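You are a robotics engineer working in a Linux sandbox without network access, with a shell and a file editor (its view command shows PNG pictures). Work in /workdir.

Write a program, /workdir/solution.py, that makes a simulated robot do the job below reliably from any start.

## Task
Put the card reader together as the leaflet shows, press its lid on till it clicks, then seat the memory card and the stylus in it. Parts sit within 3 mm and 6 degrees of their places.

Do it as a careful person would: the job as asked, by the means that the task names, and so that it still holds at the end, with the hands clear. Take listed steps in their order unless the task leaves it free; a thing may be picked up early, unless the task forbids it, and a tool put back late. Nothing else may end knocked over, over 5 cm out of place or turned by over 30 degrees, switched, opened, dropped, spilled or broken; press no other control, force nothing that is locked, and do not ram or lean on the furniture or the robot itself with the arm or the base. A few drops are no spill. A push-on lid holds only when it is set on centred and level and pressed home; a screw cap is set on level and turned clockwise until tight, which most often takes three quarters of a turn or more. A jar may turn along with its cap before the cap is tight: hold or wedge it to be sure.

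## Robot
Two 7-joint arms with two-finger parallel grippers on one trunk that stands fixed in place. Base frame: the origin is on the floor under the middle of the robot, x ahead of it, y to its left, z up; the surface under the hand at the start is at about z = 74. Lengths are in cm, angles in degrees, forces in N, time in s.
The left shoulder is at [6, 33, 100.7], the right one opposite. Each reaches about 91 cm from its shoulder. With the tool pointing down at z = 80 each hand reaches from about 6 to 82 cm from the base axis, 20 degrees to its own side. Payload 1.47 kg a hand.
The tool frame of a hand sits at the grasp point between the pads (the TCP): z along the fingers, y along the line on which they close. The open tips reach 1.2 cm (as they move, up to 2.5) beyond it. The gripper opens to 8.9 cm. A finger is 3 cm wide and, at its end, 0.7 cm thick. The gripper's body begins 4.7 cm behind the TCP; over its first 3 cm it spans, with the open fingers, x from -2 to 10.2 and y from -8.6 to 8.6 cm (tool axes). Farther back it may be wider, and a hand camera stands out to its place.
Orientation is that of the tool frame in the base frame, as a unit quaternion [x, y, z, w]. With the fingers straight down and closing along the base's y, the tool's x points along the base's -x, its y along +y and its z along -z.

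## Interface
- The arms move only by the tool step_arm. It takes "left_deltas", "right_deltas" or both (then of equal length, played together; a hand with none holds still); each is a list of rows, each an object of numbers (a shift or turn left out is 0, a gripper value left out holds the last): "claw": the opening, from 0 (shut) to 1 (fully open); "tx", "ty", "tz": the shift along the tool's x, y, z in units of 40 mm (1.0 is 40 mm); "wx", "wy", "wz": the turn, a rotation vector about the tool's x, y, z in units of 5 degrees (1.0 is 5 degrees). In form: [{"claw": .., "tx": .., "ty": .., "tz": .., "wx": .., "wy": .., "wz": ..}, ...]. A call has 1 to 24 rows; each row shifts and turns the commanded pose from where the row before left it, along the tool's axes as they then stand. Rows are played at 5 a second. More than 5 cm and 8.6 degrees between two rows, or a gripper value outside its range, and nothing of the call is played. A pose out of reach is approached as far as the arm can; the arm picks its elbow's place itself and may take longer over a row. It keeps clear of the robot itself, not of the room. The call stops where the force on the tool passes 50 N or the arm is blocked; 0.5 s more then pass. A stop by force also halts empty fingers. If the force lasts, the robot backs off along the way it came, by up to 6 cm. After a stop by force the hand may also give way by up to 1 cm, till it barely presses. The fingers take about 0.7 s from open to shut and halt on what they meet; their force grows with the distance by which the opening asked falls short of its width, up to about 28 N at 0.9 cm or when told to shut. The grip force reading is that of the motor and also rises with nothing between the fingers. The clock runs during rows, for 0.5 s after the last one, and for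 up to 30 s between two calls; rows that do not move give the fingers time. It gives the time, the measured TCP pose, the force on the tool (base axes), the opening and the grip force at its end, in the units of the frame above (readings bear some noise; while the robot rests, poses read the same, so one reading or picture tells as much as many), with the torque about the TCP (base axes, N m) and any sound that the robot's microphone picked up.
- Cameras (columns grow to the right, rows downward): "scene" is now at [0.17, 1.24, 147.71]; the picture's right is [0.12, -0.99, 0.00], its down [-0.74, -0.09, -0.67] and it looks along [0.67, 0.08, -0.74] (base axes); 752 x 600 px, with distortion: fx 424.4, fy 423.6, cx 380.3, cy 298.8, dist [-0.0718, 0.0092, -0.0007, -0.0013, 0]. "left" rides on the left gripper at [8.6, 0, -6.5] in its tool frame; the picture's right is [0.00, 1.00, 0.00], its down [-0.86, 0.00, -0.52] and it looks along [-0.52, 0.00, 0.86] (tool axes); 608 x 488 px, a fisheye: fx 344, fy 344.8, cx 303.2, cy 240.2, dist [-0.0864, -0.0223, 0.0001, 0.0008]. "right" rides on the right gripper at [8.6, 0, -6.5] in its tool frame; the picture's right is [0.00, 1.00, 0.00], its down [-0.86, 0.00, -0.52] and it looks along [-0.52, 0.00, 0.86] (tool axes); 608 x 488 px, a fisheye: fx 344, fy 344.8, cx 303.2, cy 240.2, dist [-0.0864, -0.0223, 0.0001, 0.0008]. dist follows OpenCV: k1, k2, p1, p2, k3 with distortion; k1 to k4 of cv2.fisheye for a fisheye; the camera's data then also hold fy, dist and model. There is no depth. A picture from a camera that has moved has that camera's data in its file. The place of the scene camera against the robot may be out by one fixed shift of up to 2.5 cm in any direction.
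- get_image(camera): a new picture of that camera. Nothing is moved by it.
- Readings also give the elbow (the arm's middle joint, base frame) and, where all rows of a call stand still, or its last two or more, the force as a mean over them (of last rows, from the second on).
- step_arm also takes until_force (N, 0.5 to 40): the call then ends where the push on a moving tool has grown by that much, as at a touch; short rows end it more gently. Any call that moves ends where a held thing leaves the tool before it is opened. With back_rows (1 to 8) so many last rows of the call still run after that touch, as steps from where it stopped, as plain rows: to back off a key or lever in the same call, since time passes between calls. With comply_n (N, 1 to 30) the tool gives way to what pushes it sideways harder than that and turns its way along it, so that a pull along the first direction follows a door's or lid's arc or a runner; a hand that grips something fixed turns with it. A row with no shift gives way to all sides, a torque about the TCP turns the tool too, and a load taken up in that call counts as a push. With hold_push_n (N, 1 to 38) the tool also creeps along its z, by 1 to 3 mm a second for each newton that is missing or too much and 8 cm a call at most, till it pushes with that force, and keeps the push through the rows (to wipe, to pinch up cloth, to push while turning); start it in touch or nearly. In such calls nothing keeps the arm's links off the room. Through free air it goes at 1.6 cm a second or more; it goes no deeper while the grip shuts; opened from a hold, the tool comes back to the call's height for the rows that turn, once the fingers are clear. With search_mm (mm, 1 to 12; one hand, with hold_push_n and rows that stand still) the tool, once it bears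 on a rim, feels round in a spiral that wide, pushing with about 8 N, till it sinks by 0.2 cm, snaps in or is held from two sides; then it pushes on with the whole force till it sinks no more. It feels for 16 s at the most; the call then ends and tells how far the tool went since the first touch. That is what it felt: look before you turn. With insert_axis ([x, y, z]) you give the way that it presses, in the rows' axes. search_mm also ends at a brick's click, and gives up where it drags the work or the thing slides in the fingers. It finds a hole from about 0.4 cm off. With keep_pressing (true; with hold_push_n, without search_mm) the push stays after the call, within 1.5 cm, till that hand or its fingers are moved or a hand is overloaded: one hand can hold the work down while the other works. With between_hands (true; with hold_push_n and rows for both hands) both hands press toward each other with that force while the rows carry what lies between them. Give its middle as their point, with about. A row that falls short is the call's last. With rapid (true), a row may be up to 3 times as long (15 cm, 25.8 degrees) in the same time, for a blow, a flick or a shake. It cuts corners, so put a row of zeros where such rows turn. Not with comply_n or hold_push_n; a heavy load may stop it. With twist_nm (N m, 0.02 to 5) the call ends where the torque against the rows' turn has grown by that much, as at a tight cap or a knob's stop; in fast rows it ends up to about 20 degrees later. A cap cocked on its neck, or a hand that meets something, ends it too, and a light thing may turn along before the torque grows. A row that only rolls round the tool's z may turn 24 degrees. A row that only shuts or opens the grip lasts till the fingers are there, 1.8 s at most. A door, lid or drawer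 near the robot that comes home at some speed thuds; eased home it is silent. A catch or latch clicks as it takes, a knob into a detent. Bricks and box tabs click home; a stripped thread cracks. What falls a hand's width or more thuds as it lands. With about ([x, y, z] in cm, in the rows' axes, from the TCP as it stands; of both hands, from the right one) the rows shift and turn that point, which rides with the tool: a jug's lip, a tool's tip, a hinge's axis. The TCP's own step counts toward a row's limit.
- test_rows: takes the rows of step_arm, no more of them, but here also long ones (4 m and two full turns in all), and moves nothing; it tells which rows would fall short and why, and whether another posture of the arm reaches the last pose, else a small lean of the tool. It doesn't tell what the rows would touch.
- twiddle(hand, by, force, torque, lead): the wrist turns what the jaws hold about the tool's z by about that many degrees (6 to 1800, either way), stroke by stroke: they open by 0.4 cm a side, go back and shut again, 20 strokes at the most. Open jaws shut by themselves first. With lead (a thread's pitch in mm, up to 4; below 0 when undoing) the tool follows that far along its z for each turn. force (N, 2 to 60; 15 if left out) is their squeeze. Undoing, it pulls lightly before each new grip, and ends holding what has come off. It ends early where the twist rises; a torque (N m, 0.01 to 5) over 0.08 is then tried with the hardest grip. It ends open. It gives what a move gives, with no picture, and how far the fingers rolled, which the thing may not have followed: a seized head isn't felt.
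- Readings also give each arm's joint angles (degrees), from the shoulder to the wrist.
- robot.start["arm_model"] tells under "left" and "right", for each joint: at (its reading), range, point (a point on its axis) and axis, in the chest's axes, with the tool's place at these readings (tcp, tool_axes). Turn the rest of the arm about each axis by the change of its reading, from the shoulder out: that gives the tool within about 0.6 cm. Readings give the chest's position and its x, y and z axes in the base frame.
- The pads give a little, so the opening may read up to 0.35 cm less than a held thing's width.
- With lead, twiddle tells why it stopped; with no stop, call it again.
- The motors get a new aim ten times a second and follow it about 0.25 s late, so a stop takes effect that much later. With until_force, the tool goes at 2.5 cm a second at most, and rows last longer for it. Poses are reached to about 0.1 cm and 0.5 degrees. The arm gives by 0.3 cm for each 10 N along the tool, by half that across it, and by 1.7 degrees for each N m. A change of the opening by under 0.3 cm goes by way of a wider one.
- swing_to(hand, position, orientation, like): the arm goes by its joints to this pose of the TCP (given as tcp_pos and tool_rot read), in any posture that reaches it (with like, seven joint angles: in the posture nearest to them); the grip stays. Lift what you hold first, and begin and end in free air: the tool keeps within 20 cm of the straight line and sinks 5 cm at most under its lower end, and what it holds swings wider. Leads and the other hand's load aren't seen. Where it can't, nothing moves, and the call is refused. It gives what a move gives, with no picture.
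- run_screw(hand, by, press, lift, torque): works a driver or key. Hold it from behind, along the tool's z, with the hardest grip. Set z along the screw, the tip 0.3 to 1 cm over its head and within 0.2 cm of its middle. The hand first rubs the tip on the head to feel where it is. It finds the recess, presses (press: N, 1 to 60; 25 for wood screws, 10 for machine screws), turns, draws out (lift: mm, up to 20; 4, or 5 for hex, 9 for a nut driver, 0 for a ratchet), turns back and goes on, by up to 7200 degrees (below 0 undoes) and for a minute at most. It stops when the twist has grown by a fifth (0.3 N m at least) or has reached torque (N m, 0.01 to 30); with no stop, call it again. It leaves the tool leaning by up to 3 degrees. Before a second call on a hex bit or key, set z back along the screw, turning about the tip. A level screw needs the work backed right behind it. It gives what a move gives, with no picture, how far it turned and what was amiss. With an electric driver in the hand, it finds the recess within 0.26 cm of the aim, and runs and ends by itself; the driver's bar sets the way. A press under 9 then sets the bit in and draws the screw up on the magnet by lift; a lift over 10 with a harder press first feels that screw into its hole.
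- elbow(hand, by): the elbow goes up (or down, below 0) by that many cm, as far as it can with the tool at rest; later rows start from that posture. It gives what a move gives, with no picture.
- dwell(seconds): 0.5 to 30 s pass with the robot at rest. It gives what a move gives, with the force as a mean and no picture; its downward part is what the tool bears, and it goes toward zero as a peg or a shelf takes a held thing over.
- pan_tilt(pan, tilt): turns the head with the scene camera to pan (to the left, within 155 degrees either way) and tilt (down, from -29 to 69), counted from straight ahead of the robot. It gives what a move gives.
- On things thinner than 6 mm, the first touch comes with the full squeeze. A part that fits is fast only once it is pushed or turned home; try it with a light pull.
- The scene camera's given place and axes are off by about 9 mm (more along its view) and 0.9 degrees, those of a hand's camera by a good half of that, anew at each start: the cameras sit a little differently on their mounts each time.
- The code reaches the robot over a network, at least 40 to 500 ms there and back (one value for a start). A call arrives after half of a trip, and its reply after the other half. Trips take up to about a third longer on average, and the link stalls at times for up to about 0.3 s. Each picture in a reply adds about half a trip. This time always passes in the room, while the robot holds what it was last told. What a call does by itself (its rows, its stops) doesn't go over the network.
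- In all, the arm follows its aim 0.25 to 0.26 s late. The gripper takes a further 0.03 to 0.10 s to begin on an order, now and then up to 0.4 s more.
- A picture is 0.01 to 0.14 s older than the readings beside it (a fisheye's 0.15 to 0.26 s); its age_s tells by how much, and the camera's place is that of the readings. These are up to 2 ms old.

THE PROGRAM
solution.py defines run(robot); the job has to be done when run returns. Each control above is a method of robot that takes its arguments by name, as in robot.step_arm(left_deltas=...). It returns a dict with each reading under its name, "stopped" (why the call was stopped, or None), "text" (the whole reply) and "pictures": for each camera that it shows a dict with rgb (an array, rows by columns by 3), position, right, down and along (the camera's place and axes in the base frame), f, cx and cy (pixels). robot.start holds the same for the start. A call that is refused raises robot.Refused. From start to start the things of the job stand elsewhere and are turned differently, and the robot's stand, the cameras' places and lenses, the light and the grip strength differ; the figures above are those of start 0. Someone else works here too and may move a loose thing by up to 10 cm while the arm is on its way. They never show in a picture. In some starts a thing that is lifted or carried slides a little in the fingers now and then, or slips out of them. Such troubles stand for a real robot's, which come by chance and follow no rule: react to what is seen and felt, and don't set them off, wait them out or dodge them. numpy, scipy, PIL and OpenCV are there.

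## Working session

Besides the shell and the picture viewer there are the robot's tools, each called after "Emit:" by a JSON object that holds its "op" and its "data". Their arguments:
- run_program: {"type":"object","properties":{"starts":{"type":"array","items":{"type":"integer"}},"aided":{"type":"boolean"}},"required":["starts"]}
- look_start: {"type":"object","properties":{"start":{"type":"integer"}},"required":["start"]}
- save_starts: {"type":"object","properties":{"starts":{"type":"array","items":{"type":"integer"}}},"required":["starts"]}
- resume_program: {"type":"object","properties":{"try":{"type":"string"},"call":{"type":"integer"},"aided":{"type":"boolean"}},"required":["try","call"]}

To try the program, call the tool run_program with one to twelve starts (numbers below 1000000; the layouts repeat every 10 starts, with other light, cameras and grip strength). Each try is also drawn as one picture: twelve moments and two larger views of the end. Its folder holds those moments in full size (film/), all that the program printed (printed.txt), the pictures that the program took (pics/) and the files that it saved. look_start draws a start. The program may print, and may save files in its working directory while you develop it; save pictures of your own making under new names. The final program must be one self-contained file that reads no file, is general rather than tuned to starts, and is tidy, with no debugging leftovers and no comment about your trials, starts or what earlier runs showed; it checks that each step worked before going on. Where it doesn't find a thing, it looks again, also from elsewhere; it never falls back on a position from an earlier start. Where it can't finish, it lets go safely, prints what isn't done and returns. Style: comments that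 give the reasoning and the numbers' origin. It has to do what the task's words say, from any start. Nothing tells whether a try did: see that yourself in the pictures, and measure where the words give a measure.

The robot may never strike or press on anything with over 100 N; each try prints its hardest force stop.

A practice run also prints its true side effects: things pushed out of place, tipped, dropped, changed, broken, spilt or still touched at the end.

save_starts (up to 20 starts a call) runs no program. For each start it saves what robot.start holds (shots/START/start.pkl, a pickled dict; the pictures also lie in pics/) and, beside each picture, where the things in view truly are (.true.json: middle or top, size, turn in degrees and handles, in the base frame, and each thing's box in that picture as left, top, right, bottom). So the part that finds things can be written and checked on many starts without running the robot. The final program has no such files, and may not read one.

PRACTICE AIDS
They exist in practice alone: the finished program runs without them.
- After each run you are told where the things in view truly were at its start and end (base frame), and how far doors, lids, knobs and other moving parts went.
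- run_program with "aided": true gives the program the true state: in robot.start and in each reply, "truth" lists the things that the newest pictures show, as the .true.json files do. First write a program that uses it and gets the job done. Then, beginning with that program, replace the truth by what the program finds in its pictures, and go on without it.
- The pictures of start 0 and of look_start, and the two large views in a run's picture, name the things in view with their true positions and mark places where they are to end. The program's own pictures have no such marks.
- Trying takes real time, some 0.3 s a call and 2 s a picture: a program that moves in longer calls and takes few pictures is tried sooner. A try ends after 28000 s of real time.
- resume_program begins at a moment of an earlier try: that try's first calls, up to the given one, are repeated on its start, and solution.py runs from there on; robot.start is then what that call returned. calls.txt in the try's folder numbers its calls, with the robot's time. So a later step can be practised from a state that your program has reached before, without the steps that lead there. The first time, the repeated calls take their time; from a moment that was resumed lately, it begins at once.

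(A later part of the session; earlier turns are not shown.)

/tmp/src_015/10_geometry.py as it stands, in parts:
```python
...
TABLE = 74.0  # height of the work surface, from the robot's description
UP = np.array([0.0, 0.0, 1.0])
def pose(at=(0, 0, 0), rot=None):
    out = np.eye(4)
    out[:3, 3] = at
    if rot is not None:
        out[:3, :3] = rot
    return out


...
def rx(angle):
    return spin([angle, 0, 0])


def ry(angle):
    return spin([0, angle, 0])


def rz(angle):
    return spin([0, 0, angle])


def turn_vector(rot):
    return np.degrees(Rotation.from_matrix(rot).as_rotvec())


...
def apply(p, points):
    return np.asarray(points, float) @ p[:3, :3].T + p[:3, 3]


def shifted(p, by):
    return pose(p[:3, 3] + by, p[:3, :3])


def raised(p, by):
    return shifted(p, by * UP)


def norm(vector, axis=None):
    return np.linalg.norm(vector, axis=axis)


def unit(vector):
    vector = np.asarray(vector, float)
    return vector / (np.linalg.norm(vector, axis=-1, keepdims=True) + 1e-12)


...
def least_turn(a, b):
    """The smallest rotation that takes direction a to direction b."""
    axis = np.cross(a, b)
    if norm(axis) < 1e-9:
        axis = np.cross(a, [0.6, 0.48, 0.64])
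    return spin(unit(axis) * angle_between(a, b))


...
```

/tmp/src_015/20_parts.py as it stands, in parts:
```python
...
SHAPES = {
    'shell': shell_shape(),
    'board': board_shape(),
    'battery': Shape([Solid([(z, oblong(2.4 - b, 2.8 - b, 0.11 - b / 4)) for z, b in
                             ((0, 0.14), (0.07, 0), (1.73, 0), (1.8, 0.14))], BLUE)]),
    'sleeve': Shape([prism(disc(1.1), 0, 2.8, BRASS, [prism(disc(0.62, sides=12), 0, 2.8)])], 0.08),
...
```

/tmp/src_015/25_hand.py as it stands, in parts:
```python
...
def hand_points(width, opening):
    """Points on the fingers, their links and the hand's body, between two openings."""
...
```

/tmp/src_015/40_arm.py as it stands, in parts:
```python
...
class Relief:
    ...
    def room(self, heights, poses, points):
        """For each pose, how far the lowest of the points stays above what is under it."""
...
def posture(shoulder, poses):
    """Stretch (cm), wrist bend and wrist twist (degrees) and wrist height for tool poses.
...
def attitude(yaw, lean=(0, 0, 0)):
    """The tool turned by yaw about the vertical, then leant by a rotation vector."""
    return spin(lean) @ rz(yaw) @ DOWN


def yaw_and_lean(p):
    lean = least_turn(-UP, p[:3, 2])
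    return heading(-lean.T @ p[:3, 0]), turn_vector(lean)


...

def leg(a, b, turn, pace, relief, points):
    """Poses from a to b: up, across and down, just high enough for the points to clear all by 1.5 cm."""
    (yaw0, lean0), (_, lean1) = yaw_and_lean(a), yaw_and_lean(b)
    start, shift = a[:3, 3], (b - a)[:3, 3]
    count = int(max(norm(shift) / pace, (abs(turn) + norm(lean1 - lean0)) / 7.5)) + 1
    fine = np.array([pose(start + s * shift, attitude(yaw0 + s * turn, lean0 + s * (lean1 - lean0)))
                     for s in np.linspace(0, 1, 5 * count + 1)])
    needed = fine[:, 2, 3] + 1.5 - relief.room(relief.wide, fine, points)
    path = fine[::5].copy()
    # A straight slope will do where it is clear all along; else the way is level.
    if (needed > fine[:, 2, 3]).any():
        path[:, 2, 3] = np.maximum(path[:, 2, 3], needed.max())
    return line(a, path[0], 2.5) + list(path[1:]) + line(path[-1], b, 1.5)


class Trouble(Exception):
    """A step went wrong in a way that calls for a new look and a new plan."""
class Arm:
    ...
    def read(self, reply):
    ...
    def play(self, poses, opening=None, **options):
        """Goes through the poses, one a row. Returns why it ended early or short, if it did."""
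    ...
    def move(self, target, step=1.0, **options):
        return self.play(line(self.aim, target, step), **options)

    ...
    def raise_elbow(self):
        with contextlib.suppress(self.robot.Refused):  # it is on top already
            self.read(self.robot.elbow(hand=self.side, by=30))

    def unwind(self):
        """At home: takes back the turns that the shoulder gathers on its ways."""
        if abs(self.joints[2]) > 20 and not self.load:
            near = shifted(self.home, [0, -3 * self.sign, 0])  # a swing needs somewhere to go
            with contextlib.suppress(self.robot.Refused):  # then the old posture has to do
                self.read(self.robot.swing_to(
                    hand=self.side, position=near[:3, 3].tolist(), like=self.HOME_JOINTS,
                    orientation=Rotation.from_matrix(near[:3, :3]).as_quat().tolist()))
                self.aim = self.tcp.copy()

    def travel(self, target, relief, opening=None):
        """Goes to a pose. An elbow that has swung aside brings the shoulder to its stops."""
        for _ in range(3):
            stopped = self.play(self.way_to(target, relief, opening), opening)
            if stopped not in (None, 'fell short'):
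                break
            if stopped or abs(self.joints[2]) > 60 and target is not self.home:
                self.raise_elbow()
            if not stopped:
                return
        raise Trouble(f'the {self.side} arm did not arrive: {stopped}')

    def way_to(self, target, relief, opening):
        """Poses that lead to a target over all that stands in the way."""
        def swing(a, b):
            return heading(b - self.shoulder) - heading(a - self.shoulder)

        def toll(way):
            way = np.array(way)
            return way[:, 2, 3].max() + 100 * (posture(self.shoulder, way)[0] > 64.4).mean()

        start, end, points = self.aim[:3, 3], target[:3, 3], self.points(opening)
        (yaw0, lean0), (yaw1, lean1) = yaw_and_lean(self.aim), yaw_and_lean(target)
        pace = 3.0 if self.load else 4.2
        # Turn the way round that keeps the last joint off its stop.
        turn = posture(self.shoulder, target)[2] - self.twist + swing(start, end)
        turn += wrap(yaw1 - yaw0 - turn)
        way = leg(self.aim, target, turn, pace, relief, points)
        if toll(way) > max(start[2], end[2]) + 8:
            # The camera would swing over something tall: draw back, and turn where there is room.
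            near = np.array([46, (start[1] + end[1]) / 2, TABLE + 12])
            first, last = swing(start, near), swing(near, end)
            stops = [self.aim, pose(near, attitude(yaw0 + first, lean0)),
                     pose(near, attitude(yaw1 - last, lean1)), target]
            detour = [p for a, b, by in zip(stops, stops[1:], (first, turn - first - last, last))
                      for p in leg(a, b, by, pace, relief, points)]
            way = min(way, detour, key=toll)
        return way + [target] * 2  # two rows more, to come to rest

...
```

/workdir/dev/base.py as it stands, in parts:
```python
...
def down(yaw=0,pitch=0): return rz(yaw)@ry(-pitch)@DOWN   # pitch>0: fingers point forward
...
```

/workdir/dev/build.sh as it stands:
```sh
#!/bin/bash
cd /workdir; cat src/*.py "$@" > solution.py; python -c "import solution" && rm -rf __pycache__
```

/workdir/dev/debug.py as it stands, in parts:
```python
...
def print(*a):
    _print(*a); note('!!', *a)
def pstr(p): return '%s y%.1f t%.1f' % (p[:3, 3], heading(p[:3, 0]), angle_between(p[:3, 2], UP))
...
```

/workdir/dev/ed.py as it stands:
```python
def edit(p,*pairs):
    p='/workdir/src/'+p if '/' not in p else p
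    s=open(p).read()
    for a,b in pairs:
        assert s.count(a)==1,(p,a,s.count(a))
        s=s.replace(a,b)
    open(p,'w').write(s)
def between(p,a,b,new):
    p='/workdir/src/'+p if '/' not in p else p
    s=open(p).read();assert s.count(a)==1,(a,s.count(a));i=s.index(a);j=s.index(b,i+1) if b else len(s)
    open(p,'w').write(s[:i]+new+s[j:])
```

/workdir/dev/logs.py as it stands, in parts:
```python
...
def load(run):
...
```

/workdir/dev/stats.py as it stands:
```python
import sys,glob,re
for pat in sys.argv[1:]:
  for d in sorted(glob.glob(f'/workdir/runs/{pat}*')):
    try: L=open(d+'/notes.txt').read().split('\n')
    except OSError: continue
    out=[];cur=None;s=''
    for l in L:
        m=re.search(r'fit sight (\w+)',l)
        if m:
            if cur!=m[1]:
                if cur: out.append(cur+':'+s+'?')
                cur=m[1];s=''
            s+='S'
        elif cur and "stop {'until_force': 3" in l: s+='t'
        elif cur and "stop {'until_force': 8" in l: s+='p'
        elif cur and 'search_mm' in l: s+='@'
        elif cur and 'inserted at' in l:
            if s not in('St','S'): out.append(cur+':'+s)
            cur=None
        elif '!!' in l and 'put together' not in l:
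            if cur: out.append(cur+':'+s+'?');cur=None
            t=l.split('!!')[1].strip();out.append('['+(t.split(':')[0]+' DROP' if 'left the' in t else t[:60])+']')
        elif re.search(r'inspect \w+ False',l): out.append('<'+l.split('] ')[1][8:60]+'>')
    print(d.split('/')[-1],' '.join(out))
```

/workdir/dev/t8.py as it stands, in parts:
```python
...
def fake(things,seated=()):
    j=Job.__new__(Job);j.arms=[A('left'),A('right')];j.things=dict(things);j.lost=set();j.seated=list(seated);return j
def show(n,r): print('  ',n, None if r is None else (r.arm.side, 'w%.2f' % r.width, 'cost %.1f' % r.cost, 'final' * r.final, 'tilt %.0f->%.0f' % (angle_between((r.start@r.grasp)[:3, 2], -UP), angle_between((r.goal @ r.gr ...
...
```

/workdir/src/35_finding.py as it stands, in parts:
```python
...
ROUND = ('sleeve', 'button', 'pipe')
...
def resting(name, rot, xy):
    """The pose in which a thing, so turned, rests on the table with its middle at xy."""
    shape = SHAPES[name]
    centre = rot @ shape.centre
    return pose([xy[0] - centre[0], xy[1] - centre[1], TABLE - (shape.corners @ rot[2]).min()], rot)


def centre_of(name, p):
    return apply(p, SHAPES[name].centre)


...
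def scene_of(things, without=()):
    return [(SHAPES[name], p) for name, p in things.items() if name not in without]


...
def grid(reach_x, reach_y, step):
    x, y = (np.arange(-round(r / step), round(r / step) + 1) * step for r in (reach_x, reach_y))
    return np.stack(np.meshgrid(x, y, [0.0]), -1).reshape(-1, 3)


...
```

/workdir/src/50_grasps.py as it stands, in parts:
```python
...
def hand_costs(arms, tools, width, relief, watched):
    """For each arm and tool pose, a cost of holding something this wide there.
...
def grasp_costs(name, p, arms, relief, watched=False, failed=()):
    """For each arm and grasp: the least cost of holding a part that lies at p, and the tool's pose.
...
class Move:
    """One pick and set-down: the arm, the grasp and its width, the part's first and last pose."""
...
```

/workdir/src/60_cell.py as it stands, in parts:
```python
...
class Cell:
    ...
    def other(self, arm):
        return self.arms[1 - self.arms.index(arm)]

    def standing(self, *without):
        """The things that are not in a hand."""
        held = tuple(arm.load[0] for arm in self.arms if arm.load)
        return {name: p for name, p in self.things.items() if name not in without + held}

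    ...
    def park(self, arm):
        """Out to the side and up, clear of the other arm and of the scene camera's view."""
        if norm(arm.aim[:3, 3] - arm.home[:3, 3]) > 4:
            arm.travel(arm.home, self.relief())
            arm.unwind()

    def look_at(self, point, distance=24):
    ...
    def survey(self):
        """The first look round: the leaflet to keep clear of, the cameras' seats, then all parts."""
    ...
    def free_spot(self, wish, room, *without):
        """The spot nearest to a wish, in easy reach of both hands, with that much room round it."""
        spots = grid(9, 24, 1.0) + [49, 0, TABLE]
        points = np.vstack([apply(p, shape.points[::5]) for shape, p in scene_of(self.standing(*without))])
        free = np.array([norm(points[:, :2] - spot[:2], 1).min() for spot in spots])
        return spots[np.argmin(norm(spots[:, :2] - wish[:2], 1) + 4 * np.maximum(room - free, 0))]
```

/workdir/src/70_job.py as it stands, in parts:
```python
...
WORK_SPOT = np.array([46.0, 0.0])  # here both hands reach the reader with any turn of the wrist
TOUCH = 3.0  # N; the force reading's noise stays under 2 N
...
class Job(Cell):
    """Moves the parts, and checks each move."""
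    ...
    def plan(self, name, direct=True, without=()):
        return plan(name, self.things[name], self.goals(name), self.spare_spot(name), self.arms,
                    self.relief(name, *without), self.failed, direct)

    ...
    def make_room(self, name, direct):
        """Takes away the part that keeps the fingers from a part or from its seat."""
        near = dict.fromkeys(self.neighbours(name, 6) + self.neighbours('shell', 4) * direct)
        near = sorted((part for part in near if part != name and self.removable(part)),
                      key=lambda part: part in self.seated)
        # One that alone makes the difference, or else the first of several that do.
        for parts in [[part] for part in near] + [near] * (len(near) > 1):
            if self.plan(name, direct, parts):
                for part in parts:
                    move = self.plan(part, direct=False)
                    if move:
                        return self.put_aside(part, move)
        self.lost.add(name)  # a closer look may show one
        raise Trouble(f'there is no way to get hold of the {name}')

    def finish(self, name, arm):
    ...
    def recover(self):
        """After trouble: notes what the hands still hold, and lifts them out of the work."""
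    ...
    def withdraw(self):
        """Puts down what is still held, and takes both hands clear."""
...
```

```bash
cd /workdir/dev && python - <<'E'
from ed import *
edit('40_arm.py',
('''def leg(a, b, turn, pace, relief, points):
    """Poses from a to b: up, across and down, just high enough for the points to clear all by 1.5 cm."""
    (yaw0, lean0), (_, lean1) = yaw_and_lean(a), yaw_and_lean(b)
    start, shift = a[:3, 3], (b - a)[:3, 3]
    count = int(max(norm(shift) / pace, (abs(turn) + norm(lean1 - lean0)) / 7.5)) + 1
    fine = np.array([pose(start + s * shift, attitude(yaw0 + s * turn, lean0 + s * (lean1 - lean0)))
                     for s in np.linspace(0, 1, 5 * count + 1)])
''','''def leg(a, b, turn, pace, relief, points, upright=False):
    """Poses from a to b: up, across and down, just high enough for the points to clear all by 1.5 cm.

    upright: halfway, the tool points straight down.
    """
    (yaw0, lean0), (_, lean1) = yaw_and_lean(a), yaw_and_lean(b)
    start, shift, halfway = a[:3, 3], (b - a)[:3, 3], (lean0 + lean1) / 2 * (not upright)
    leaning = 2 * max(norm(lean0 - halfway), norm(lean1 - halfway))
    count = int(max(norm(shift) / pace, (abs(turn) + leaning) / 7.5)) + 1
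    leans = np.vstack([np.linspace(lean0, halfway, 3 * count, False), np.linspace(halfway, lean1, 3 * count + 1)])
    fine = np.array([pose(start + s * shift, attitude(yaw0 + s * turn, lean))
                     for s, lean in zip(np.linspace(0, 1, len(leans)), leans)])
'''),
("path = fine[::5].copy()","path = fine[::6].copy()"),
('''    def unwind(self):
        """At home: takes back the turns that the shoulder gathers on its ways."""
        if abs(self.joints[2]) > 20 and not self.load:
            near = shifted(self.home, [0, -3 * self.sign, 0])  # a swing needs somewhere to go
            with contextlib.suppress(self.robot.Refused):  # then the old posture has to do
                self.read(self.robot.swing_to(
                    hand=self.side, position=near[:3, 3].tolist(), like=self.HOME_JOINTS,
                    orientation=Rotation.from_matrix(near[:3, :3]).as_quat().tolist()))
                self.aim = self.tcp.copy()

    def travel(self, target, relief, opening=None):
        """Goes to a pose. An elbow that has swung aside brings the shoulder to its stops."""
        for _ in range(3):
            stopped = self.play(self.way_to(target, relief, opening), opening)
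            if stopped not in (None, 'fell short'):
                break
            if stopped or abs(self.joints[2]) > 60 and target is not self.home:
                self.raise_elbow()
            if not stopped:
                return
''','''    def swing_home(self):
        """Goes home by the joints, which takes back the turns that they gather on their ways."""
        near = shifted(self.home, [0, -3 * self.sign, 0])  # a swing needs somewhere to go
        with contextlib.suppress(self.robot.Refused):  # then the old posture has to do
            self.read(self.robot.swing_to(
                hand=self.side, position=near[:3, 3].tolist(), like=self.HOME_JOINTS,
                orientation=Rotation.from_matrix(near[:3, :3]).as_quat().tolist()))
            self.aim = self.tcp.copy()

    def untangle(self):
        """With a joint at its stop: up and back into free air, easing the last joint, then home."""
        for _ in range(10):
            x, _, z = self.aim[:3, 3]
            # A swing strays by up to 20 cm and sinks by up to 5 cm.
            if x < 55 and z > TABLE + 20:
                return self.swing_home()
            by = [-5 * (x > 54 and z > TABLE + 12), 0, 4 * (z < TABLE + 21)]
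            self.move(shifted(self.aim, by) @ pose(rot=rz(8 * np.sign(self.twist))), 2)
        return None

    def travel(self, target, relief, opening=None):
        """Goes to a pose. An elbow that has swung aside brings the shoulder to its stops."""
        for remedy in (self.raise_elbow, self.untangle, self.raise_elbow, None):
            stopped = self.play(self.way_to(target, relief, opening), opening)
            if not stopped:
                if abs(self.joints[2]) > 60 and target is not self.home:
                    self.raise_elbow()
                return
            if stopped != 'fell short' or not remedy:
                break
            remedy()
'''),
('''            way = np.array(way)
            return way[:, 2, 3].max() + 100 * (posture(self.shoulder, way)[0] > 64.4).mean()
''','''            stretch, bend = posture(self.shoulder, np.array(way))[:2]
            # Where the wrist passes through straight it may flip, and the last joint with it.
            return max(p[2, 3] for p in way) + 100 * ((stretch > 64.4) | (bend < 20)).mean()
'''),
('''        if toll(way) > max(start[2], end[2]) + 8:
''','''        way = min(way, leg(self.aim, target, turn, pace, relief, points, True),
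                  key=lambda option: toll(option) + 3 * (option is not way))
        if toll(way) > max(start[2], end[2]) + 8:
'''))
edit('60_cell.py',('''            arm.unwind()
''','''            if abs(arm.joints[2]) > 20 and not arm.load:
                arm.swing_home()
'''),
('''        spots = grid(9, 24, 1.0) + [49, 0, TABLE]
        points = np.vstack([apply(p, shape.points[::5]) for shape, p in scene_of(self.standing(*without))])
        free = np.array([norm(points[:, :2] - spot[:2], 1).min() for spot in spots])
        return spots[np.argmin(norm(spots[:, :2] - wish[:2], 1) + 4 * np.maximum(room - free, 0))]
''','''        spots = grid(9, 24, 1.0) + [49, 0, TABLE]
        lack = np.maximum(room - self.room_round(spots, *without), 0)
        return spots[np.argmin(norm(spots[:, :2] - wish[:2], 1) + 4 * lack)]

    def room_round(self, spots, *without):
        """How far it is from each spot to the nearest thing, seen from above."""
        points = np.vstack([apply(p, shape.points[::5]) for shape, p in scene_of(self.standing(*without))])
        return KDTree(points[:, :2]).query(spots[:, :2])[0]
'''))
edit('70_job.py',('''        self.lost.add(name)  # a closer look may show one
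        raise Trouble(f'there is no way to get hold of the {name}')
''','''        return self.drag(name)

    def drag(self, name):
        """Draws a part that the fingers can't get round into the open, with their shut tips on its top."""
        self.lost.add(name)  # whatever comes of it, it needs a close look
        p, relief, points = self.things[name], self.relief(name), SHAPES[name].points
        top = apply(p, points)
        top = top[top[:, 2] > top[:, 2].max() - 0.15].mean(0)
        tools = []
        for yaw, lean in itertools.product(range(0, 360, 30), grid(30, 30, 15)):
            tips = hand_points(0, 0)[0] @ attitude(yaw, lean).T
            tools.append(pose(top - tips[tips[:, 2] < tips[:, 2].min() + 0.01].mean(0), attitude(yaw, lean)))
        options = []
        for bearing in range(0, 360, 30):
            way = np.array([pose(cm * rz(bearing)[0]) for cm in range(7)])
            if relief.room(relief.bare, way[1:] @ p, points).min() > -0.2:
                costs = sum(hand_costs(self.arms, step @ tools, 0, relief, False) for step in way[::2])
                k, t = np.unravel_index(costs.argmin(), costs.shape)
                end = apply(way[-1], [top])
                gain = min(self.room_round(end, name)[0], 7) - 0.3 * norm(end[0, :2] - WORK_SPOT)
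                options.append((costs.min() / 4 - gain, self.arms[k], tools[t], way[-1]))
        cost, arm, tool, shift = min(options, key=lambda option: option[0], default=[np.inf] * 4)
        if not np.isfinite(cost):
            raise Trouble(f'there is no way to get hold of the {name}')
        self.park(self.other(arm))
        arm.travel(raised(tool, 1.5), self.relief(), 0)
        arm.move(raised(tool, -0.5), 0.1, until_force=TOUCH)
        arm.move(shift @ arm.aim, 0.3, hold_push_n=4)
        arm.move(raised(arm.aim, 4), 0.4)
        self.things[name] = shift @ p
'''))
E
cat > /workdir/dev/x5.py <<'E'

def experiment(robot):
    job = Job(robot); job.survey()
    def tryit(f, *a):
        try: return f(*a)
        except (Trouble, robot.Refused) as e: print('trouble', e); job.recover()
    def dragged(n):
        was = centre_of(n, job.things[n]); tryit(job.drag, n); want = centre_of(n, job.things[n]); tryit(job.search, n)
        print('DRAG', n, 'from', was, 'wanted', want, 'is', centre_of(n, job.things[n]), pstr(job.things[n]))
    if job.things['stylus'][2, 2] < .5: dragged('stylus')
    for n, rot in (('card', rx(-90)), ('pipe', ry(90)), ('button', ry(90))):
        if abs(job.things[n][2, 2]) > .5:
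            m = job.plan(n, False)
            spot = job.free_spot(WORK_SPOT, 9)
            ends = [grasp_costs(n, resting(n, rz(y) @ rot, spot), job.arms, job.relief(n)) for y in range(0, 360, 30)]
            here = grasp_costs(n, job.things[n], job.arms, job.relief(n))
            m = min((Move(n, job.arms, here, e) for e in ends), key=lambda m: m.cost)
            if not np.isfinite(m.cost): print('no way', n); continue
            tryit(job.put_aside, n, m)
            if n in job.lost: tryit(job.search, n)
        dragged(n); dragged(n)
    job.withdraw()
E
cd /workdir; dev/build.sh dev/debug.py dev/x5.py; cat > dev/t42.py <<'E'
from logs import *
from t8 import fake,show
for run,name in(('016_start7','stylus'),('016_start12','card')):
    V,C=load(run);keys=sorted(V)
    j=fake(dict(V[keys[-1]].things));j.failed=[];j.seated=V[keys[-1]].seated
    print(pstr(j.things[name]),centre_of(name,j.things[name]),pstr(j.things['shell']))
    j.park=lambda a:None
    for a in j.arms:
        a.travel=lambda t,r,o,a=a:print(a.side,pstr(t),t[:3,2]) or setattr(a,'aim',t)
        a.move=lambda t,*x,**k:print(' move',t[:3,3],k)
    t=time.time();j.drag(name);print(time.time()-t,centre_of(name,j.things[name]))
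    show(name,j.plan(name))
E
OMP_NUM_THREADS=1 python dev/t42.py
```

```text
[ 83.962 -21.416  75.009] yaw 28.25 tilt 90.00 [ 85.595 -24.455  75.009] [46.17   0.311 74.031] yaw 1.00 tilt 0.14
right [ 86.926 -26.039  80.417] yaw -30.68 tilt 146.46 [ 0.494 -0.247 -0.833]
 move [ 86.926 -26.039  78.417] {'until_force': 3.0}
 move [ 80.926 -26.039  80.417] {'hold_push_n': 4}
 move [ 86.926 -26.039  84.417] {}
0.8543994426727295 [ 79.595 -24.455  75.009]
   stylus ('right', 'w6.90', 'cost 12.3', '', 'tilt 15->15', 'grasp', array([0.  , 1.54, 3.45]), 'tool x,y at goal', array([-0.8,  0.5]), array([0.5, 0.9]))
[44.019  5.703 74.109] yaw 69.76 tilt 90.00 [45.52   5.149 74.106] [44.379  0.269 73.985] yaw -0.45 tilt 0.29
right [45.52   5.149 78.188] yaw 180.00 tilt 180.00 [ 0.  0. -1.]
 move [45.52   5.149 76.188] {'until_force': 3.0}
 move [50.716  8.149 78.188] {'hold_push_n': 4}
 move [45.52   5.149 82.188] {}
1.4450254440307617 [50.716  8.149 74.106]
   card ('left', 'w2.40', 'cost 24.0', '', 'tilt 20->20', 'grasp', array([0.  , 2.93, 1.04]), 'tool x,y at goal', array([0.5, 0.8]), array([ 0.9, -0.5]))
```

```bash
cd /workdir; python - <<'E'
s=open('dev/x5.py').read()
s=s.replace("    job.withdraw()\n","""    job.withdraw()
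    arm = job.arms[0]; rel = job.relief()
    A = pose([48, 0, 83], attitude(-174, turn_vector(least_turn(-UP, unit([.7, .08, -.71])))))
    B = pose([46, 1, 83], attitude(-85, turn_vector(least_turn(-UP, unit([0.0, -.71, -.71])))))
    def J(t): print(t, np.round(arm.joints), arm.tcp[:3, 3], arm.tcp[:3, 2])
    for forced in (True, False):
        tryit(arm.travel, A, rel); J('A'); arm.raise_elbow(); J('A up')
        if forced: print(arm.play(leg(arm.aim, B, 89, 3, rel, arm.points())))
        else: tryit(arm.travel, B, rel)
        J('B'); tryit(job.park, arm); J('home')
""")
open('dev/x5.py','w').write(s)
E
dev/build.sh dev/debug.py dev/x5.py
```

```text
(no output)
```

Emit:
{"op": "run_program", "data": {"starts": [7,0], "aided": true}}

```text
start 7: the program ran to its end; ended at 618 s after 198 calls; force stops 0; side effects: none; picture: runs/019_start7/film.png
truly, at the start (base frame, cm): reader shell middle [44.7, -11.9, 74.6], turned 78.0 degrees; circuit board middle [70.4, 5.5, 74.8], turned -146.0 degrees; battery pack middle [58.3, 6.6, 74.9], turned 120.0 degrees; brass sleeve middle [67.4, -4.6, 75.4], turned 93.0 degrees; red button middle [72.7, 11.3, 75.1], turned 18.0 degrees; light pipe middle [58.7, -6.4, 75.2], turned 32.0 degrees; memory card middle [72.0, -13.5, 76.0], turned -90.0 degrees; reader stylus tool middle [85.6, -24.5, 75.0], turned 28.0 degrees; reader lid middle [50.9, 16.5, 75.2], turned -72.0 degrees
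truly, at the end (base frame, cm): reader shell middle [44.7, -11.9, 74.6], turned 78.0 degrees; circuit board middle [70.4, 5.5, 74.8], turned -146.0 degrees; battery pack middle [58.3, 6.6, 74.9], turned 120.0 degrees; brass sleeve middle [67.4, -4.6, 75.4], turned 93.0 degrees; red button middle [40.4, 3.2, 74.7], turned -63.0 degrees; light pipe middle [48.2, 0.9, 74.5], turned -172.0 degrees; memory card middle [72.2, -13.1, 76.3], turned -87.0 degrees; reader stylus tool middle [79.9, -24.8, 75.0], turned 28.0 degrees; reader lid middle [50.9, 16.5, 75.2], turned -72.0 degrees
DRAG stylus from [ 85.64 -24.47  75.01] wanted [ 79.64 -24.47  75.01] is [ 79.91 -24.78  75.01] [ 78.28 -21.74  75.01] y28.2 t90.0
trouble the fingers missed the card
trouble there is no way to get hold of the card
DRAG card from [ 72.17 -13.02  76.31] wanted [ 72.17 -13.02  76.31] is [ 72.17 -13.04  76.33] [ 71.99 -13.63  74.85] y-87.4 t22.5
trouble there is no way to get hold of the card
DRAG card from [ 72.17 -13.04  76.33] wanted [ 72.17 -13.04  76.33] is [ 72.17 -13.04  76.31] [ 71.99 -13.62  74.83] y-86.9 t22.2
DRAG pipe from [46.35  2.32 74.5 ] wanted [51.54 -0.68 74.5 ] is [48.62  1.04 74.49] [48.82 -0.15 74.49] y114.8 t90.0
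DRAG pipe from [48.62  1.04 74.49] wanted [42.62  1.04 74.49] is [48.22  0.95 74.5 ] [48.05  2.14 74.5 ] y-48.1 t90.0
DRAG button from [39.89  6.53 74.64] wanted [39.89  0.53 74.64] is [39.57  5.66 74.65] [40.29  6.49 74.65] y50.3 t90.0
DRAG button from [39.57  5.66 74.65] wanted [39.57 -0.34 74.65] is [40.4   3.24 74.65] [41.39  3.73 74.65] y25.6 t90.0
A [  1.  25.  50. 128. -94.  51. 126.] [47.96  0.04 82.94] [ 0.7   0.08 -0.71]
A up [  5.  23.  45. 128. -93.  48. 126.] [47.97  0.03 82.95] [ 0.7   0.08 -0.71]
None
B [-48.  58.  71. 135. -39.  14. 138.] [45.98  0.97 83.  ] [-0.   -0.71 -0.71]
home [-38.  -3.   8. 119.   1.  64. -87.] [45.85 54.92 97.35] [ 0.01 -0.   -1.  ]
A [  0.  25.  50. 129. -93.  51. 126.] [47.46 -0.06 82.75] [ 0.69  0.08 -0.72]
A up [  5.  23.  46. 129. -92.  48. 126.] [47.5  -0.04 82.76] [ 0.69  0.08 -0.72]
B [-12.  20.  43. 132.  68.  28.  61.] [45.87  1.01 82.83] [-0.   -0.71 -0.71]
home [-39.   0.   7. 115.  -0.  64. -90.] [46.07 58.01 97.26] [-0.01  0.01 -1.  ]
calls 198 real 455 cpu 145

start 0: the program ran to its end; ended at 578 s after 193 calls; force stops 0; side effects: none; picture: runs/019_start0/film.png
truly, at the start (base frame, cm): reader shell middle [67.7, -1.1, 74.6], turned -98.0 degrees; circuit board middle [58.3, -1.9, 74.8], turned -156.0 degrees; battery pack middle [53.8, 14.2, 74.9], turned -7.0 degrees; brass sleeve middle [49.3, -4.8, 75.4], turned -64.0 degrees; red button middle [52.3, -0.2, 75.1], turned 164.0 degrees; light pipe middle [68.4, -18.6, 75.2], turned -106.0 degrees; memory card middle [72.0, -13.5, 76.0], turned -90.0 degrees; reader stylus tool middle [68.7, -2.4, 75.6], turned -13.0 degrees; reader lid middle [72.2, 12.4, 75.2], turned -98.0 degrees
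truly, at the end (base frame, cm): reader shell middle [67.7, -1.1, 74.6], turned -98.0 degrees; circuit board middle [58.3, -1.9, 74.8], turned -156.0 degrees; battery pack middle [53.8, 14.2, 74.9], turned -7.0 degrees; brass sleeve middle [49.3, -4.8, 75.4], turned -64.0 degrees; red button middle [29.4, -5.2, 74.7], turned -162.0 degrees; light pipe middle [43.7, 2.2, 74.5], turned -139.0 degrees; memory card middle [75.8, -3.9, 74.1], turned 160.0 degrees; reader stylus tool middle [68.7, -2.4, 75.6], turned -13.0 degrees; reader lid middle [72.2, 12.4, 75.2], turned -98.0 degrees
trouble there is no way to get hold of the stylus
DRAG stylus from [68.64 -2.29 75.69] wanted [68.64 -2.29 75.69] is [68.72 -2.29 75.8 ] [69.51  1.03 75.3 ] y-13.4 t81.7
trouble the fingers missed the card
DRAG card from [75.51  1.37 75.1 ] wanted [75.51 -4.63 75.1 ] is [75.63  1.79 74.11] [76.18  3.29 74.1 ] y159.8 t90.0
DRAG card from [75.63  1.79 74.11] wanted [75.63 -4.21 74.11] is [75.87 -3.84 74.11] [76.43 -2.34 74.11] y159.5 t90.0
DRAG pipe from [42.9   3.18 74.49] wanted [48.09  6.18 74.49] is [44.48  4.23 74.5 ] [43.87  5.26 74.5 ] y-11.8 t90.0
DRAG pipe from [44.48  4.23 74.5 ] wanted [41.48 -0.97 74.5 ] is [43.69  2.28 74.49] [44.49  1.39 74.49] y88.0 t90.0
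DRAG button from [39.9  -7.15 74.64] wanted [36.9  -1.96 74.64] is [39.63 -6.13 74.64] [40.19 -5.18 74.64] y51.3 t90.0
DRAG button from [39.63 -6.13 74.64] wanted [36.63 -0.93 74.64] is [29.41 -5.13 74.64] [29.75 -6.18 74.64] y-34.9 t90.0
A [  6.  23.  44. 128. -92.  48. 126.] [48.05 -0.05 82.92] [ 0.7   0.08 -0.71]
A up [ 17.  19.  31. 128. -90.  43. 126.] [48.06 -0.05 82.93] [ 0.7   0.08 -0.71]
None
B [-47.  54.  71. 136. -29.  12. 131.] [46.04  0.98 82.9 ] [ 0.   -0.7  -0.71]
home [-41.  -3.  12. 119.   1.  64. -88.] [45.88 54.91 97.28] [ 0. -0. -1.]
A [ -2.  26.  53. 128. -95.  52. 126.] [47.95 -0.08 82.92] [ 0.7   0.08 -0.71]
A up [ 25.  18.  23. 128. -89.  41. 127.] [47.93 -0.06 82.86] [ 0.7   0.08 -0.71]
B [-13.  20.  44. 131.  67.  28.  61.] [46.08  0.99 82.9 ] [-0.   -0.71 -0.71]
home [-39.   0.   8. 116.  -0.  64. -90.] [45.93 57.98 97.36] [-0.  0. -1.]
calls 193 real 447 cpu 150
```

```bash
cd /workdir/dev && python - <<'E'
from ed import *
edit('70_job.py',("""                options.append((costs.min() / 4 - gain, self.arms[k], tools[t], way[-1]))
""","""                gain -= 8 * (name in ROUND) * abs(np.cross(p[:3, 2], rz(bearing)[0])[2])  # it would roll off
                options.append((costs.min() / 4 - gain, self.arms[k], tools[t], way[-1]))
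"""))
E
cat > cfg.py <<'E'
SEED, CHANCE, WINDOW = 5, 0.5, (9, 24)
DROPS = {n: 1 for n in ('board', 'battery', 'sleeve', 'button', 'pipe', 'lid', 'card', 'stylus')}
E
cd /workdir; cp -r src /tmp/src_020; dev/build.sh dev/debug.py dev/inject.py dev/cfg.py
```

```text
(no output)
```

Emit:
{"op": "run_program", "data": {"starts": [30,32,35,36,38,17], "aided": true}}

```text
start 30: the program ran to its end; ended at 1028 s after 445 calls; force stops 0; side effects: none; picture: runs/020_start30/film.png
truly, at the start (base frame, cm): reader shell middle [67.7, -1.1, 74.6], turned -98.0 degrees; circuit board middle [58.3, -1.9, 74.8], turned -156.0 degrees; battery pack middle [53.8, 14.2, 74.9], turned -7.0 degrees; brass sleeve middle [49.3, -4.8, 75.4], turned -64.0 degrees; red button middle [52.3, -0.2, 75.1], turned 164.0 degrees; light pipe middle [68.4, -18.6, 75.2], turned -106.0 degrees; memory card middle [72.0, -13.5, 76.0], turned -90.0 degrees; reader stylus tool middle [68.7, -2.4, 75.6], turned -13.0 degrees; reader lid middle [72.2, 12.4, 75.2], turned -98.0 degrees
truly, at the end (base frame, cm): reader shell middle [40.0, 4.8, 74.6], turned 6.0 degrees; brass sleeve middle [42.7, 6.6, 75.7], turned -62.0 degrees; red button middle [37.4, 3.8, 76.4], turned 36.0 degrees; light pipe middle [39.5, 3.9, 76.1], turned -161.0 degrees; memory card middle [38.3, 5.9, 76.6], turned 6.0 degrees; reader stylus tool middle [42.7, 6.6, 77.7], turned 5.0 degrees; reader lid middle [40.0, 4.8, 75.8], turned 6.0 degrees
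battery: the right arm did not arrive: stopped in row 9 (right hand): the held thing left the tool; the commanded pose is now the measured one
battery: the right arm did not arrive: stopped in row 6 (right hand): the held thing left the tool; the commanded pose is now the measured one
sleeve: the right arm did not arrive: injected: the held thing left the tool
lid: the left arm did not arrive: injected: the held thing left the tool
The card reader is put together.
calls 445 real 1004 cpu 176

start 32: the program ran to its end; ended at 1174 s after 433 calls; force stops 0; side effects: none; picture: runs/020_start32/film.png
truly, at the start (base frame, cm): reader shell middle [69.6, 9.3, 74.6], turned -122.0 degrees; circuit board middle [78.3, 29.5, 74.8], turned 130.0 degrees; battery pack middle [60.6, 19.9, 74.9], turned 30.0 degrees; brass sleeve middle [78.5, 1.0, 75.4], turned -132.0 degrees; red button middle [59.5, -17.0, 75.1], turned -2.0 degrees; light pipe middle [63.9, -18.0, 75.2], turned -172.0 degrees; memory card middle [77.0, -8.5, 76.0], turned -90.0 degrees; reader stylus tool middle [70.3, 7.5, 75.7], turned -140.0 degrees; reader lid middle [60.9, -2.8, 75.2], turned 171.0 degrees
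truly, at the end (base frame, cm): reader shell middle [46.1, -17.0, 74.6], turned -150.0 degrees; red button middle [48.0, -15.0, 76.4], turned 103.0 degrees; memory card middle [77.0, -8.5, 76.0], turned -90.0 degrees; reader stylus tool middle [40.2, 16.5, 75.0], turned -31.0 degrees; reader lid middle [46.1, -17.1, 75.9], turned -150.0 degrees
board: the left arm did not arrive: stopped in row 11 (left hand): the held thing left the tool; the commanded pose is now the measured one
battery: the left arm did not arrive: stopped in row 12 (left hand): the held thing left the tool; the commanded pose is now the measured one
lid: the right arm did not arrive: injected: the held thing left the tool
lid: the reader is not where it was
lid: the board is nowhere to be seen
battery: the board is nowhere to be seen
Not in place: battery, sleeve, button, pipe, lid, card, stylus
calls 433 real 1580 cpu 307

start 35: the program ran to its end; ended at 1124 s after 436 calls; force stops 0; side effects: none; picture: runs/020_start35/film.png
truly, at the start (base frame, cm): reader shell middle [64.7, -14.4, 74.6], turned -86.0 degrees; circuit board middle [73.7, -11.8, 74.8], turned -93.0 degrees; battery pack middle [55.5, 20.1, 74.9], turned -46.0 degrees; brass sleeve middle [74.1, -24.6, 75.4], turned -142.0 degrees; red button middle [49.3, -16.6, 75.1], turned 54.0 degrees; light pipe middle [71.3, -4.5, 75.2], turned -160.0 degrees; memory card middle [72.0, -23.5, 76.0], turned -90.0 degrees; reader stylus tool middle [63.7, -18.6, 75.5], turned 146.0 degrees; reader lid middle [69.5, 4.7, 75.2], turned 106.0 degrees
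truly, at the end (base frame, cm): reader shell middle [45.8, -0.5, 74.6], turned 178.0 degrees; circuit board middle [47.2, -0.6, 75.5], turned 178.0 degrees; brass sleeve middle [42.9, -2.0, 75.7], turned 20.0 degrees; red button middle [48.6, 0.2, 76.4], turned -57.0 degrees; light pipe middle [46.5, 0.3, 76.1], turned 43.0 degrees; memory card middle [47.4, -1.9, 76.6], turned 178.0 degrees; reader stylus tool middle [42.9, -2.0, 77.7], turned 178.0 degrees; reader lid middle [45.8, -0.6, 75.9], turned 178.0 degrees
shell: the stylus is not where it was
battery: the right arm did not arrive: injected: the held thing left the tool
battery: the battery left the fingers
sleeve: the left arm did not arrive: injected: the held thing left the tool
card: the card lies differently from what was thought
card: the right arm did not arrive: stopped in row 1 (right hand): the held thing left the tool; the commanded pose is now the measured one
stylus: the stylus left the fingers
The card reader is put together.
calls 436 real 1211 cpu 302

start 36: the program ran to its end; ended at 759 s after 280 calls; force stops 0; side effects: none; picture: runs/020_start36/film.png
truly, at the start (base frame, cm): reader shell middle [62.9, -3.3, 74.6], turned 49.0 degrees; circuit board middle [52.0, 18.8, 74.8], turned -179.0 degrees; battery pack middle [50.4, 10.8, 74.9], turned 57.0 degrees; brass sleeve middle [55.1, -24.6, 75.4], turned 76.0 degrees; red button middle [40.6, -25.0, 75.1], turned 152.0 degrees; light pipe middle [64.1, -15.5, 75.2], turned -133.0 degrees; memory card middle [67.0, -18.5, 76.0], turned -90.0 degrees; reader stylus tool middle [57.9, -17.4, 75.0], turned -81.0 degrees; reader lid middle [65.1, 31.4, 75.2], turned 161.0 degrees
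truly, at the end (base frame, cm): reader shell middle [46.0, -2.4, 74.6], turned 0.0 degrees; brass sleeve middle [48.9, -0.9, 75.7], turned 140.0 degrees; red button middle [43.2, -3.2, 76.4], turned 116.0 degrees; light pipe middle [45.3, -3.3, 76.1], turned -86.0 degrees; memory card middle [44.3, -1.2, 76.6], turned 0.0 degrees; reader stylus tool middle [48.9, -0.9, 77.7], turned -1.0 degrees; reader lid middle [46.0, -2.4, 75.8], turned 0.0 degrees
sleeve: the sleeve left the fingers
button: the button lies differently from what was thought
pipe: the pipe left the fingers
The card reader is put together.
calls 280 real 703 cpu 131

start 38: the program ran to its end; ended at 1228 s after 521 calls; force stops 0; side effects: none; picture: runs/020_start38/film.png
truly, at the start (base frame, cm): reader shell middle [49.7, -14.2, 74.6], turned -75.0 degrees; circuit board middle [63.6, 11.0, 74.8], turned -134.0 degrees; battery pack middle [74.7, 23.2, 74.9], turned 40.0 degrees; brass sleeve middle [64.3, 1.3, 75.4], turned -179.0 degrees; red button middle [57.7, 5.5, 75.1], turned 123.0 degrees; light pipe middle [73.8, -12.6, 74.5], turned -170.0 degrees; memory card middle [72.2, -8.5, 76.0], turned -90.0 degrees; reader stylus tool middle [66.8, -14.5, 75.0], turned -166.0 degrees; reader lid middle [50.9, 13.5, 75.2], turned 60.0 degrees
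truly, at the end (base frame, cm): reader shell middle [44.4, -1.7, 74.6], turned -1.0 degrees; circuit board middle [42.9, -1.7, 75.5], turned -1.0 degrees; brass sleeve middle [47.3, -0.3, 75.7], turned -20.0 degrees; red button middle [41.6, -2.5, 76.4], turned -16.0 degrees; light pipe middle [43.7, -2.6, 76.1], turned -17.0 degrees; memory card middle [42.8, -0.5, 76.6], turned -1.0 degrees; reader stylus tool middle [47.3, -0.3, 77.7], turned -4.0 degrees; reader lid middle [44.4, -1.7, 75.8], turned -1.0 degrees
board: the right arm did not arrive: injected: the held thing left the tool
board: the board lies differently from what was thought
pipe: the fingers met something on their way to the pipe
card: the right arm did not arrive: stopped in row 7 (right hand): the held thing left the tool; the commanded pose is now the measured one
card: the left arm did not arrive: stopped in row 14 (left hand): the held thing left the tool; the commanded pose is now the measured one
stylus: the stylus does not go in
The card reader is put together.
calls 521 real 1286 cpu 281

start 17: the program ran to its end; ended at 919 s after 344 calls; force stops 0; side effects: none; picture: runs/020_start17/film.png
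truly, at the start (base frame, cm): reader shell middle [44.7, -11.9, 74.6], turned 78.0 degrees; circuit board middle [70.4, 5.5, 74.8], turned -146.0 degrees; battery pack middle [58.3, 6.6, 74.9], turned 120.0 degrees; brass sleeve middle [67.4, -4.6, 75.4], turned 93.0 degrees; red button middle [72.7, 11.3, 75.1], turned 18.0 degrees; light pipe middle [58.7, -6.4, 75.2], turned 32.0 degrees; memory card middle [72.0, -13.5, 76.0], turned -90.0 degrees; reader stylus tool middle [85.6, -24.5, 75.0], turned 28.0 degrees; reader lid middle [50.9, 16.5, 75.2], turned -72.0 degrees
truly, at the end (base frame, cm): reader shell middle [46.3, 0.3, 74.6], turned 0.0 degrees; brass sleeve middle [49.2, 1.9, 75.7], turned 68.0 degrees; red button middle [43.6, -0.5, 76.4], turned -38.0 degrees; light pipe middle [45.7, -0.5, 76.1], turned -56.0 degrees; memory card middle [44.7, 1.6, 76.6], turned 0.0 degrees; reader stylus tool middle [49.2, 1.9, 77.7], turned 0.0 degrees; reader lid middle [46.3, 0.3, 75.8], turned 0.0 degrees
board: the right arm did not arrive: injected: the held thing left the tool
lid: the left arm did not arrive: injected: the held thing left the tool
card: the card left the fingers
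The card reader is put together.
calls 344 real 804 cpu 139
```

```bash
cd /workdir; python dev/stats.py 020; grep -v '^\[2[0-9]\]    ' runs/020_start32/notes.txt | cut -c1-200 | awk '/advance lid/{f=1} f' | head -80; grep -n "pressed lid\|inspect lid\|snap\|click" runs/020_start3[058]/notes.txt | cut -c1-220
```

```text
020_start17 [INJECTED board at [45.06 -6.82 79.29] from reader [-1.08 -6.] [board DROP] button:S? [INJECTED button at [43.22 -0.75 79.06] from reader [-2.87 -0] [INJECTED lid at [43.97  8.22 78.82] from reader [-2.09  7.98] [lid DROP] card:S? [INJECTED card at [45.84  1.37 81.97] from reader [-0.52  1.0] [card DROP] stylus:Stt
020_start30 [battery DROP] battery:S? [battery DROP] sleeve:S? [INJECTED sleeve at [42.82  5.51 81.06] from reader [3.03 1.6] [sleeve DROP] button:S? [INJECTED button at [37.28  2.6  79.22] from reader [-2.48 -1] button:Stp lid:S? [INJECTED lid at [39.64  3.93 79.65] from reader [-0.02  0.08] [lid DROP] lid:Stt stylus:Stp
020_start32 [INJECTED stylus at [45.79 17.   77.18] from reader [-23.75  ] [board DROP] board:Stt [battery DROP] sleeve:Stttp lid:S? [INJECTED lid at [44.39  0.35 79.64] from reader [0.16 0.18 5] [lid DROP] lid:S? [lid: the reader is not where it was] [lid: the board is nowhere to be seen] [battery: the board is nowhere to be seen] [Not in place: battery, sleeve, button, pipe, lid, card, styl]
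020_start35 [shell: the stylus is not where it was] board:St? [INJECTED board at [48.23 -1.16 78.41] from reader [ 2.14 -1.] [INJECTED battery at [37.26 -0.28 79.2 ] from reader [-8.93 -] [battery DROP] battery:St? [battery DROP] [INJECTED sleeve at [44.34  4.47 79.52] from reader [-1.99  5] [sleeve DROP] lid:S? [INJECTED lid at [44.87 -0.94 78.97] from reader [-1.3   0.25] [card: the card lies differently from what was thought] [card DROP] stylus:S? [INJECTED stylus at [43.04 -4.85 82.78] from reader [-3.12 -4] [stylus DROP]
020_start36 sleeve:St? [INJECTED sleeve at [48.96 -0.77 79.5 ] from reader [3.13 1.4] [sleeve DROP] [button: the button lies differently from what was thought] pipe:S? [INJECTED pipe at [45.67 -3.18 80.04] from reader [-0.18 -0.9] [pipe DROP]
020_start38 [INJECTED board at [53.25 -1.96 78.93] from reader [9.17 0.25] [board DROP] [board: the board lies differently from what was thought] battery:Stt button:Stp [pipe: the fingers met something on their way to the pipe] pipe:Stt card:S? [card DROP] [INJECTED card at [42.96 -0.78 83.15] from reader [-1.49  1.2] [card DROP] card:Stp stylus:SttttttttSttttttttt? [stylus: the stylus does not go in] stylus:Stt
[252] == advance lid lost set() t 715
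[252] plan lid  ('right', 'w5.60', 'cost 3.3', 'final', 'tilt 0->0', 'goal [44.25  0.2  74.63] y-0.2 t0.0') cpu 1
[264] picked lid [60.87 -2.8  74.  ] y170.4 t0.0 w 5.59 vs plan mm[-0.   0.   0.3] deg[0. 0. 0.]
[265]  beside [-1.97  8.01 -0.87] cpu 0.3
[269]  watcher [-5.8  13.99 13.42] tool y [0. 1. 0.] twist 107 71
[271]   fit sight lid 0.61/892 board 0.65/659 shell 0.65/480
[271]  sight held mm[-0.1 -0.3 -0.3] deg[ 0.1 -0.   0. ] reader mm[-0.2 -0.3 -0.1] deg[-0.1 -0.1 -0.3] home [44.28  0.17 77.96]
[274]    TEXT ['heard: snap']
[274] !! INJECTED lid at [44.39  0.35 79.64] from reader [0.16 0.18 5.62] w 0.02
[274] !! lid: the right arm did not arrive: injected: the held thing left the tool
[278]    stop {} [44.34  0.18 79.79] F [-0.8, -0.1, 0.1] w 0.02 stopped in row 3 (right hand): the held thing left the tool
[278] == advance lid lost {'lid'} t 800
[278] search lid
[280]     swing_to right [-33.5, -3.0, 4.6, 119.3, 0.3, 63.6, -86.9]
[287]   found [44.27  1.27 74.7 ] y0.3 t0.5 [44.27  1.26 75.9 ] TRUE [44.4, 1.3, 75.9] y0.0 t0 cpu 10
[287] == advance lid lost set() t 825
[287] plan lid  ('right', 'w5.60', 'cost 4.0', 'final', 'tilt 0->0', 'goal [44.23  0.17 74.62] y-0.5 t0.0') cpu 1
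[297] picked lid [44.35  1.3  74.7 ] y0.2 t0.9 w 5.64 vs plan mm[ 0.  -0.  -0.3] deg[0. 0. 0.]
[298]  beside [-2.93  8.02 -0.88] cpu 0.2
[301]  watcher [-6.3  13.99 13.42] tool y [ 0.01  1.   -0.  ] twist 120 73
[303]   fit sight lid 0.41/865 board 0.00/657 shell 0.00/491
[303] !! lid: the reader is not where it was
[307] == advance lid lost {'board'} t 880
[307] search board
[327]     elbow left [20.5, 14.5, 31.0, 118.2, -33.6, 41.9, 73.9]
[327]    TEXT ['left hand out of reach, approached as far as the arm can: row 1']
[358]     elbow left [-45.1, 8.2, 67.3, 137.7, 18.9, 33.5, -83.9]
[358]    TEXT ['left hand out of reach, approached as far as the arm can: row 1']
[361]     elbow left [-1.8, 4.2, 34.5, 135.5, 25.2, 43.1, -106.2]
[361]    TEXT ['left hand out of reach, approached as far as the arm can: row 1']
[364] !! lid: the board is nowhere to be seen
[368] == advance battery lost {'button', 'battery', 'sleeve', 'pipe', 'board'} t 1021
[368] search board
[420] !! battery: the board is nowhere to be seen
[424] unload
[427]   fit set_down lid 0.66/522
[428]    stop {'until_force': 3.0} [ 46.52 -16.83  78.1 ] F [1.0, -0.1, 0.5] w 5.64 stopped in row 7 (right hand): touch
[432] set down; goal [ 46. -17.  74.] y-150.0 t0.0 lost {'button', 'battery', 'sleeve', 'pipe', 'board'}
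[433] !! Not in place: battery, sleeve, button, pipe, lid, card, stylus
runs/020_start30/notes.txt:157:[381]    TEXT ['heard: snap']
runs/020_start30/notes.txt:160:[384] pressed lid 1
runs/020_start30/notes.txt:162:[386] inspect lid True [ 0.01 -0.06  0.48  0.  ] lost set() seated ['shell', 'board', 'battery', 'sleeve', 'button', 'pipe']
runs/020_start35/notes.txt:127:[312]    TEXT ['heard: snap']
runs/020_start35/notes.txt:130:[320] pressed lid 1
runs/020_start35/notes.txt:132:[322] inspect lid True [0.   0.04 0.17 0.  ] lost set() seated ['shell', 'board', 'battery', 'sleeve', 'button', 'pipe']
runs/020_start38/notes.txt:117:[293]    TEXT ['heard: snap']
runs/020_start38/notes.txt:120:[296] pressed lid 1
runs/020_start38/notes.txt:122:[298] inspect lid True [ 0.01 -0.04  0.33  0.  ] lost set() seated ['shell', 'board', 'battery', 'sleeve', 'button', 'pipe']
```

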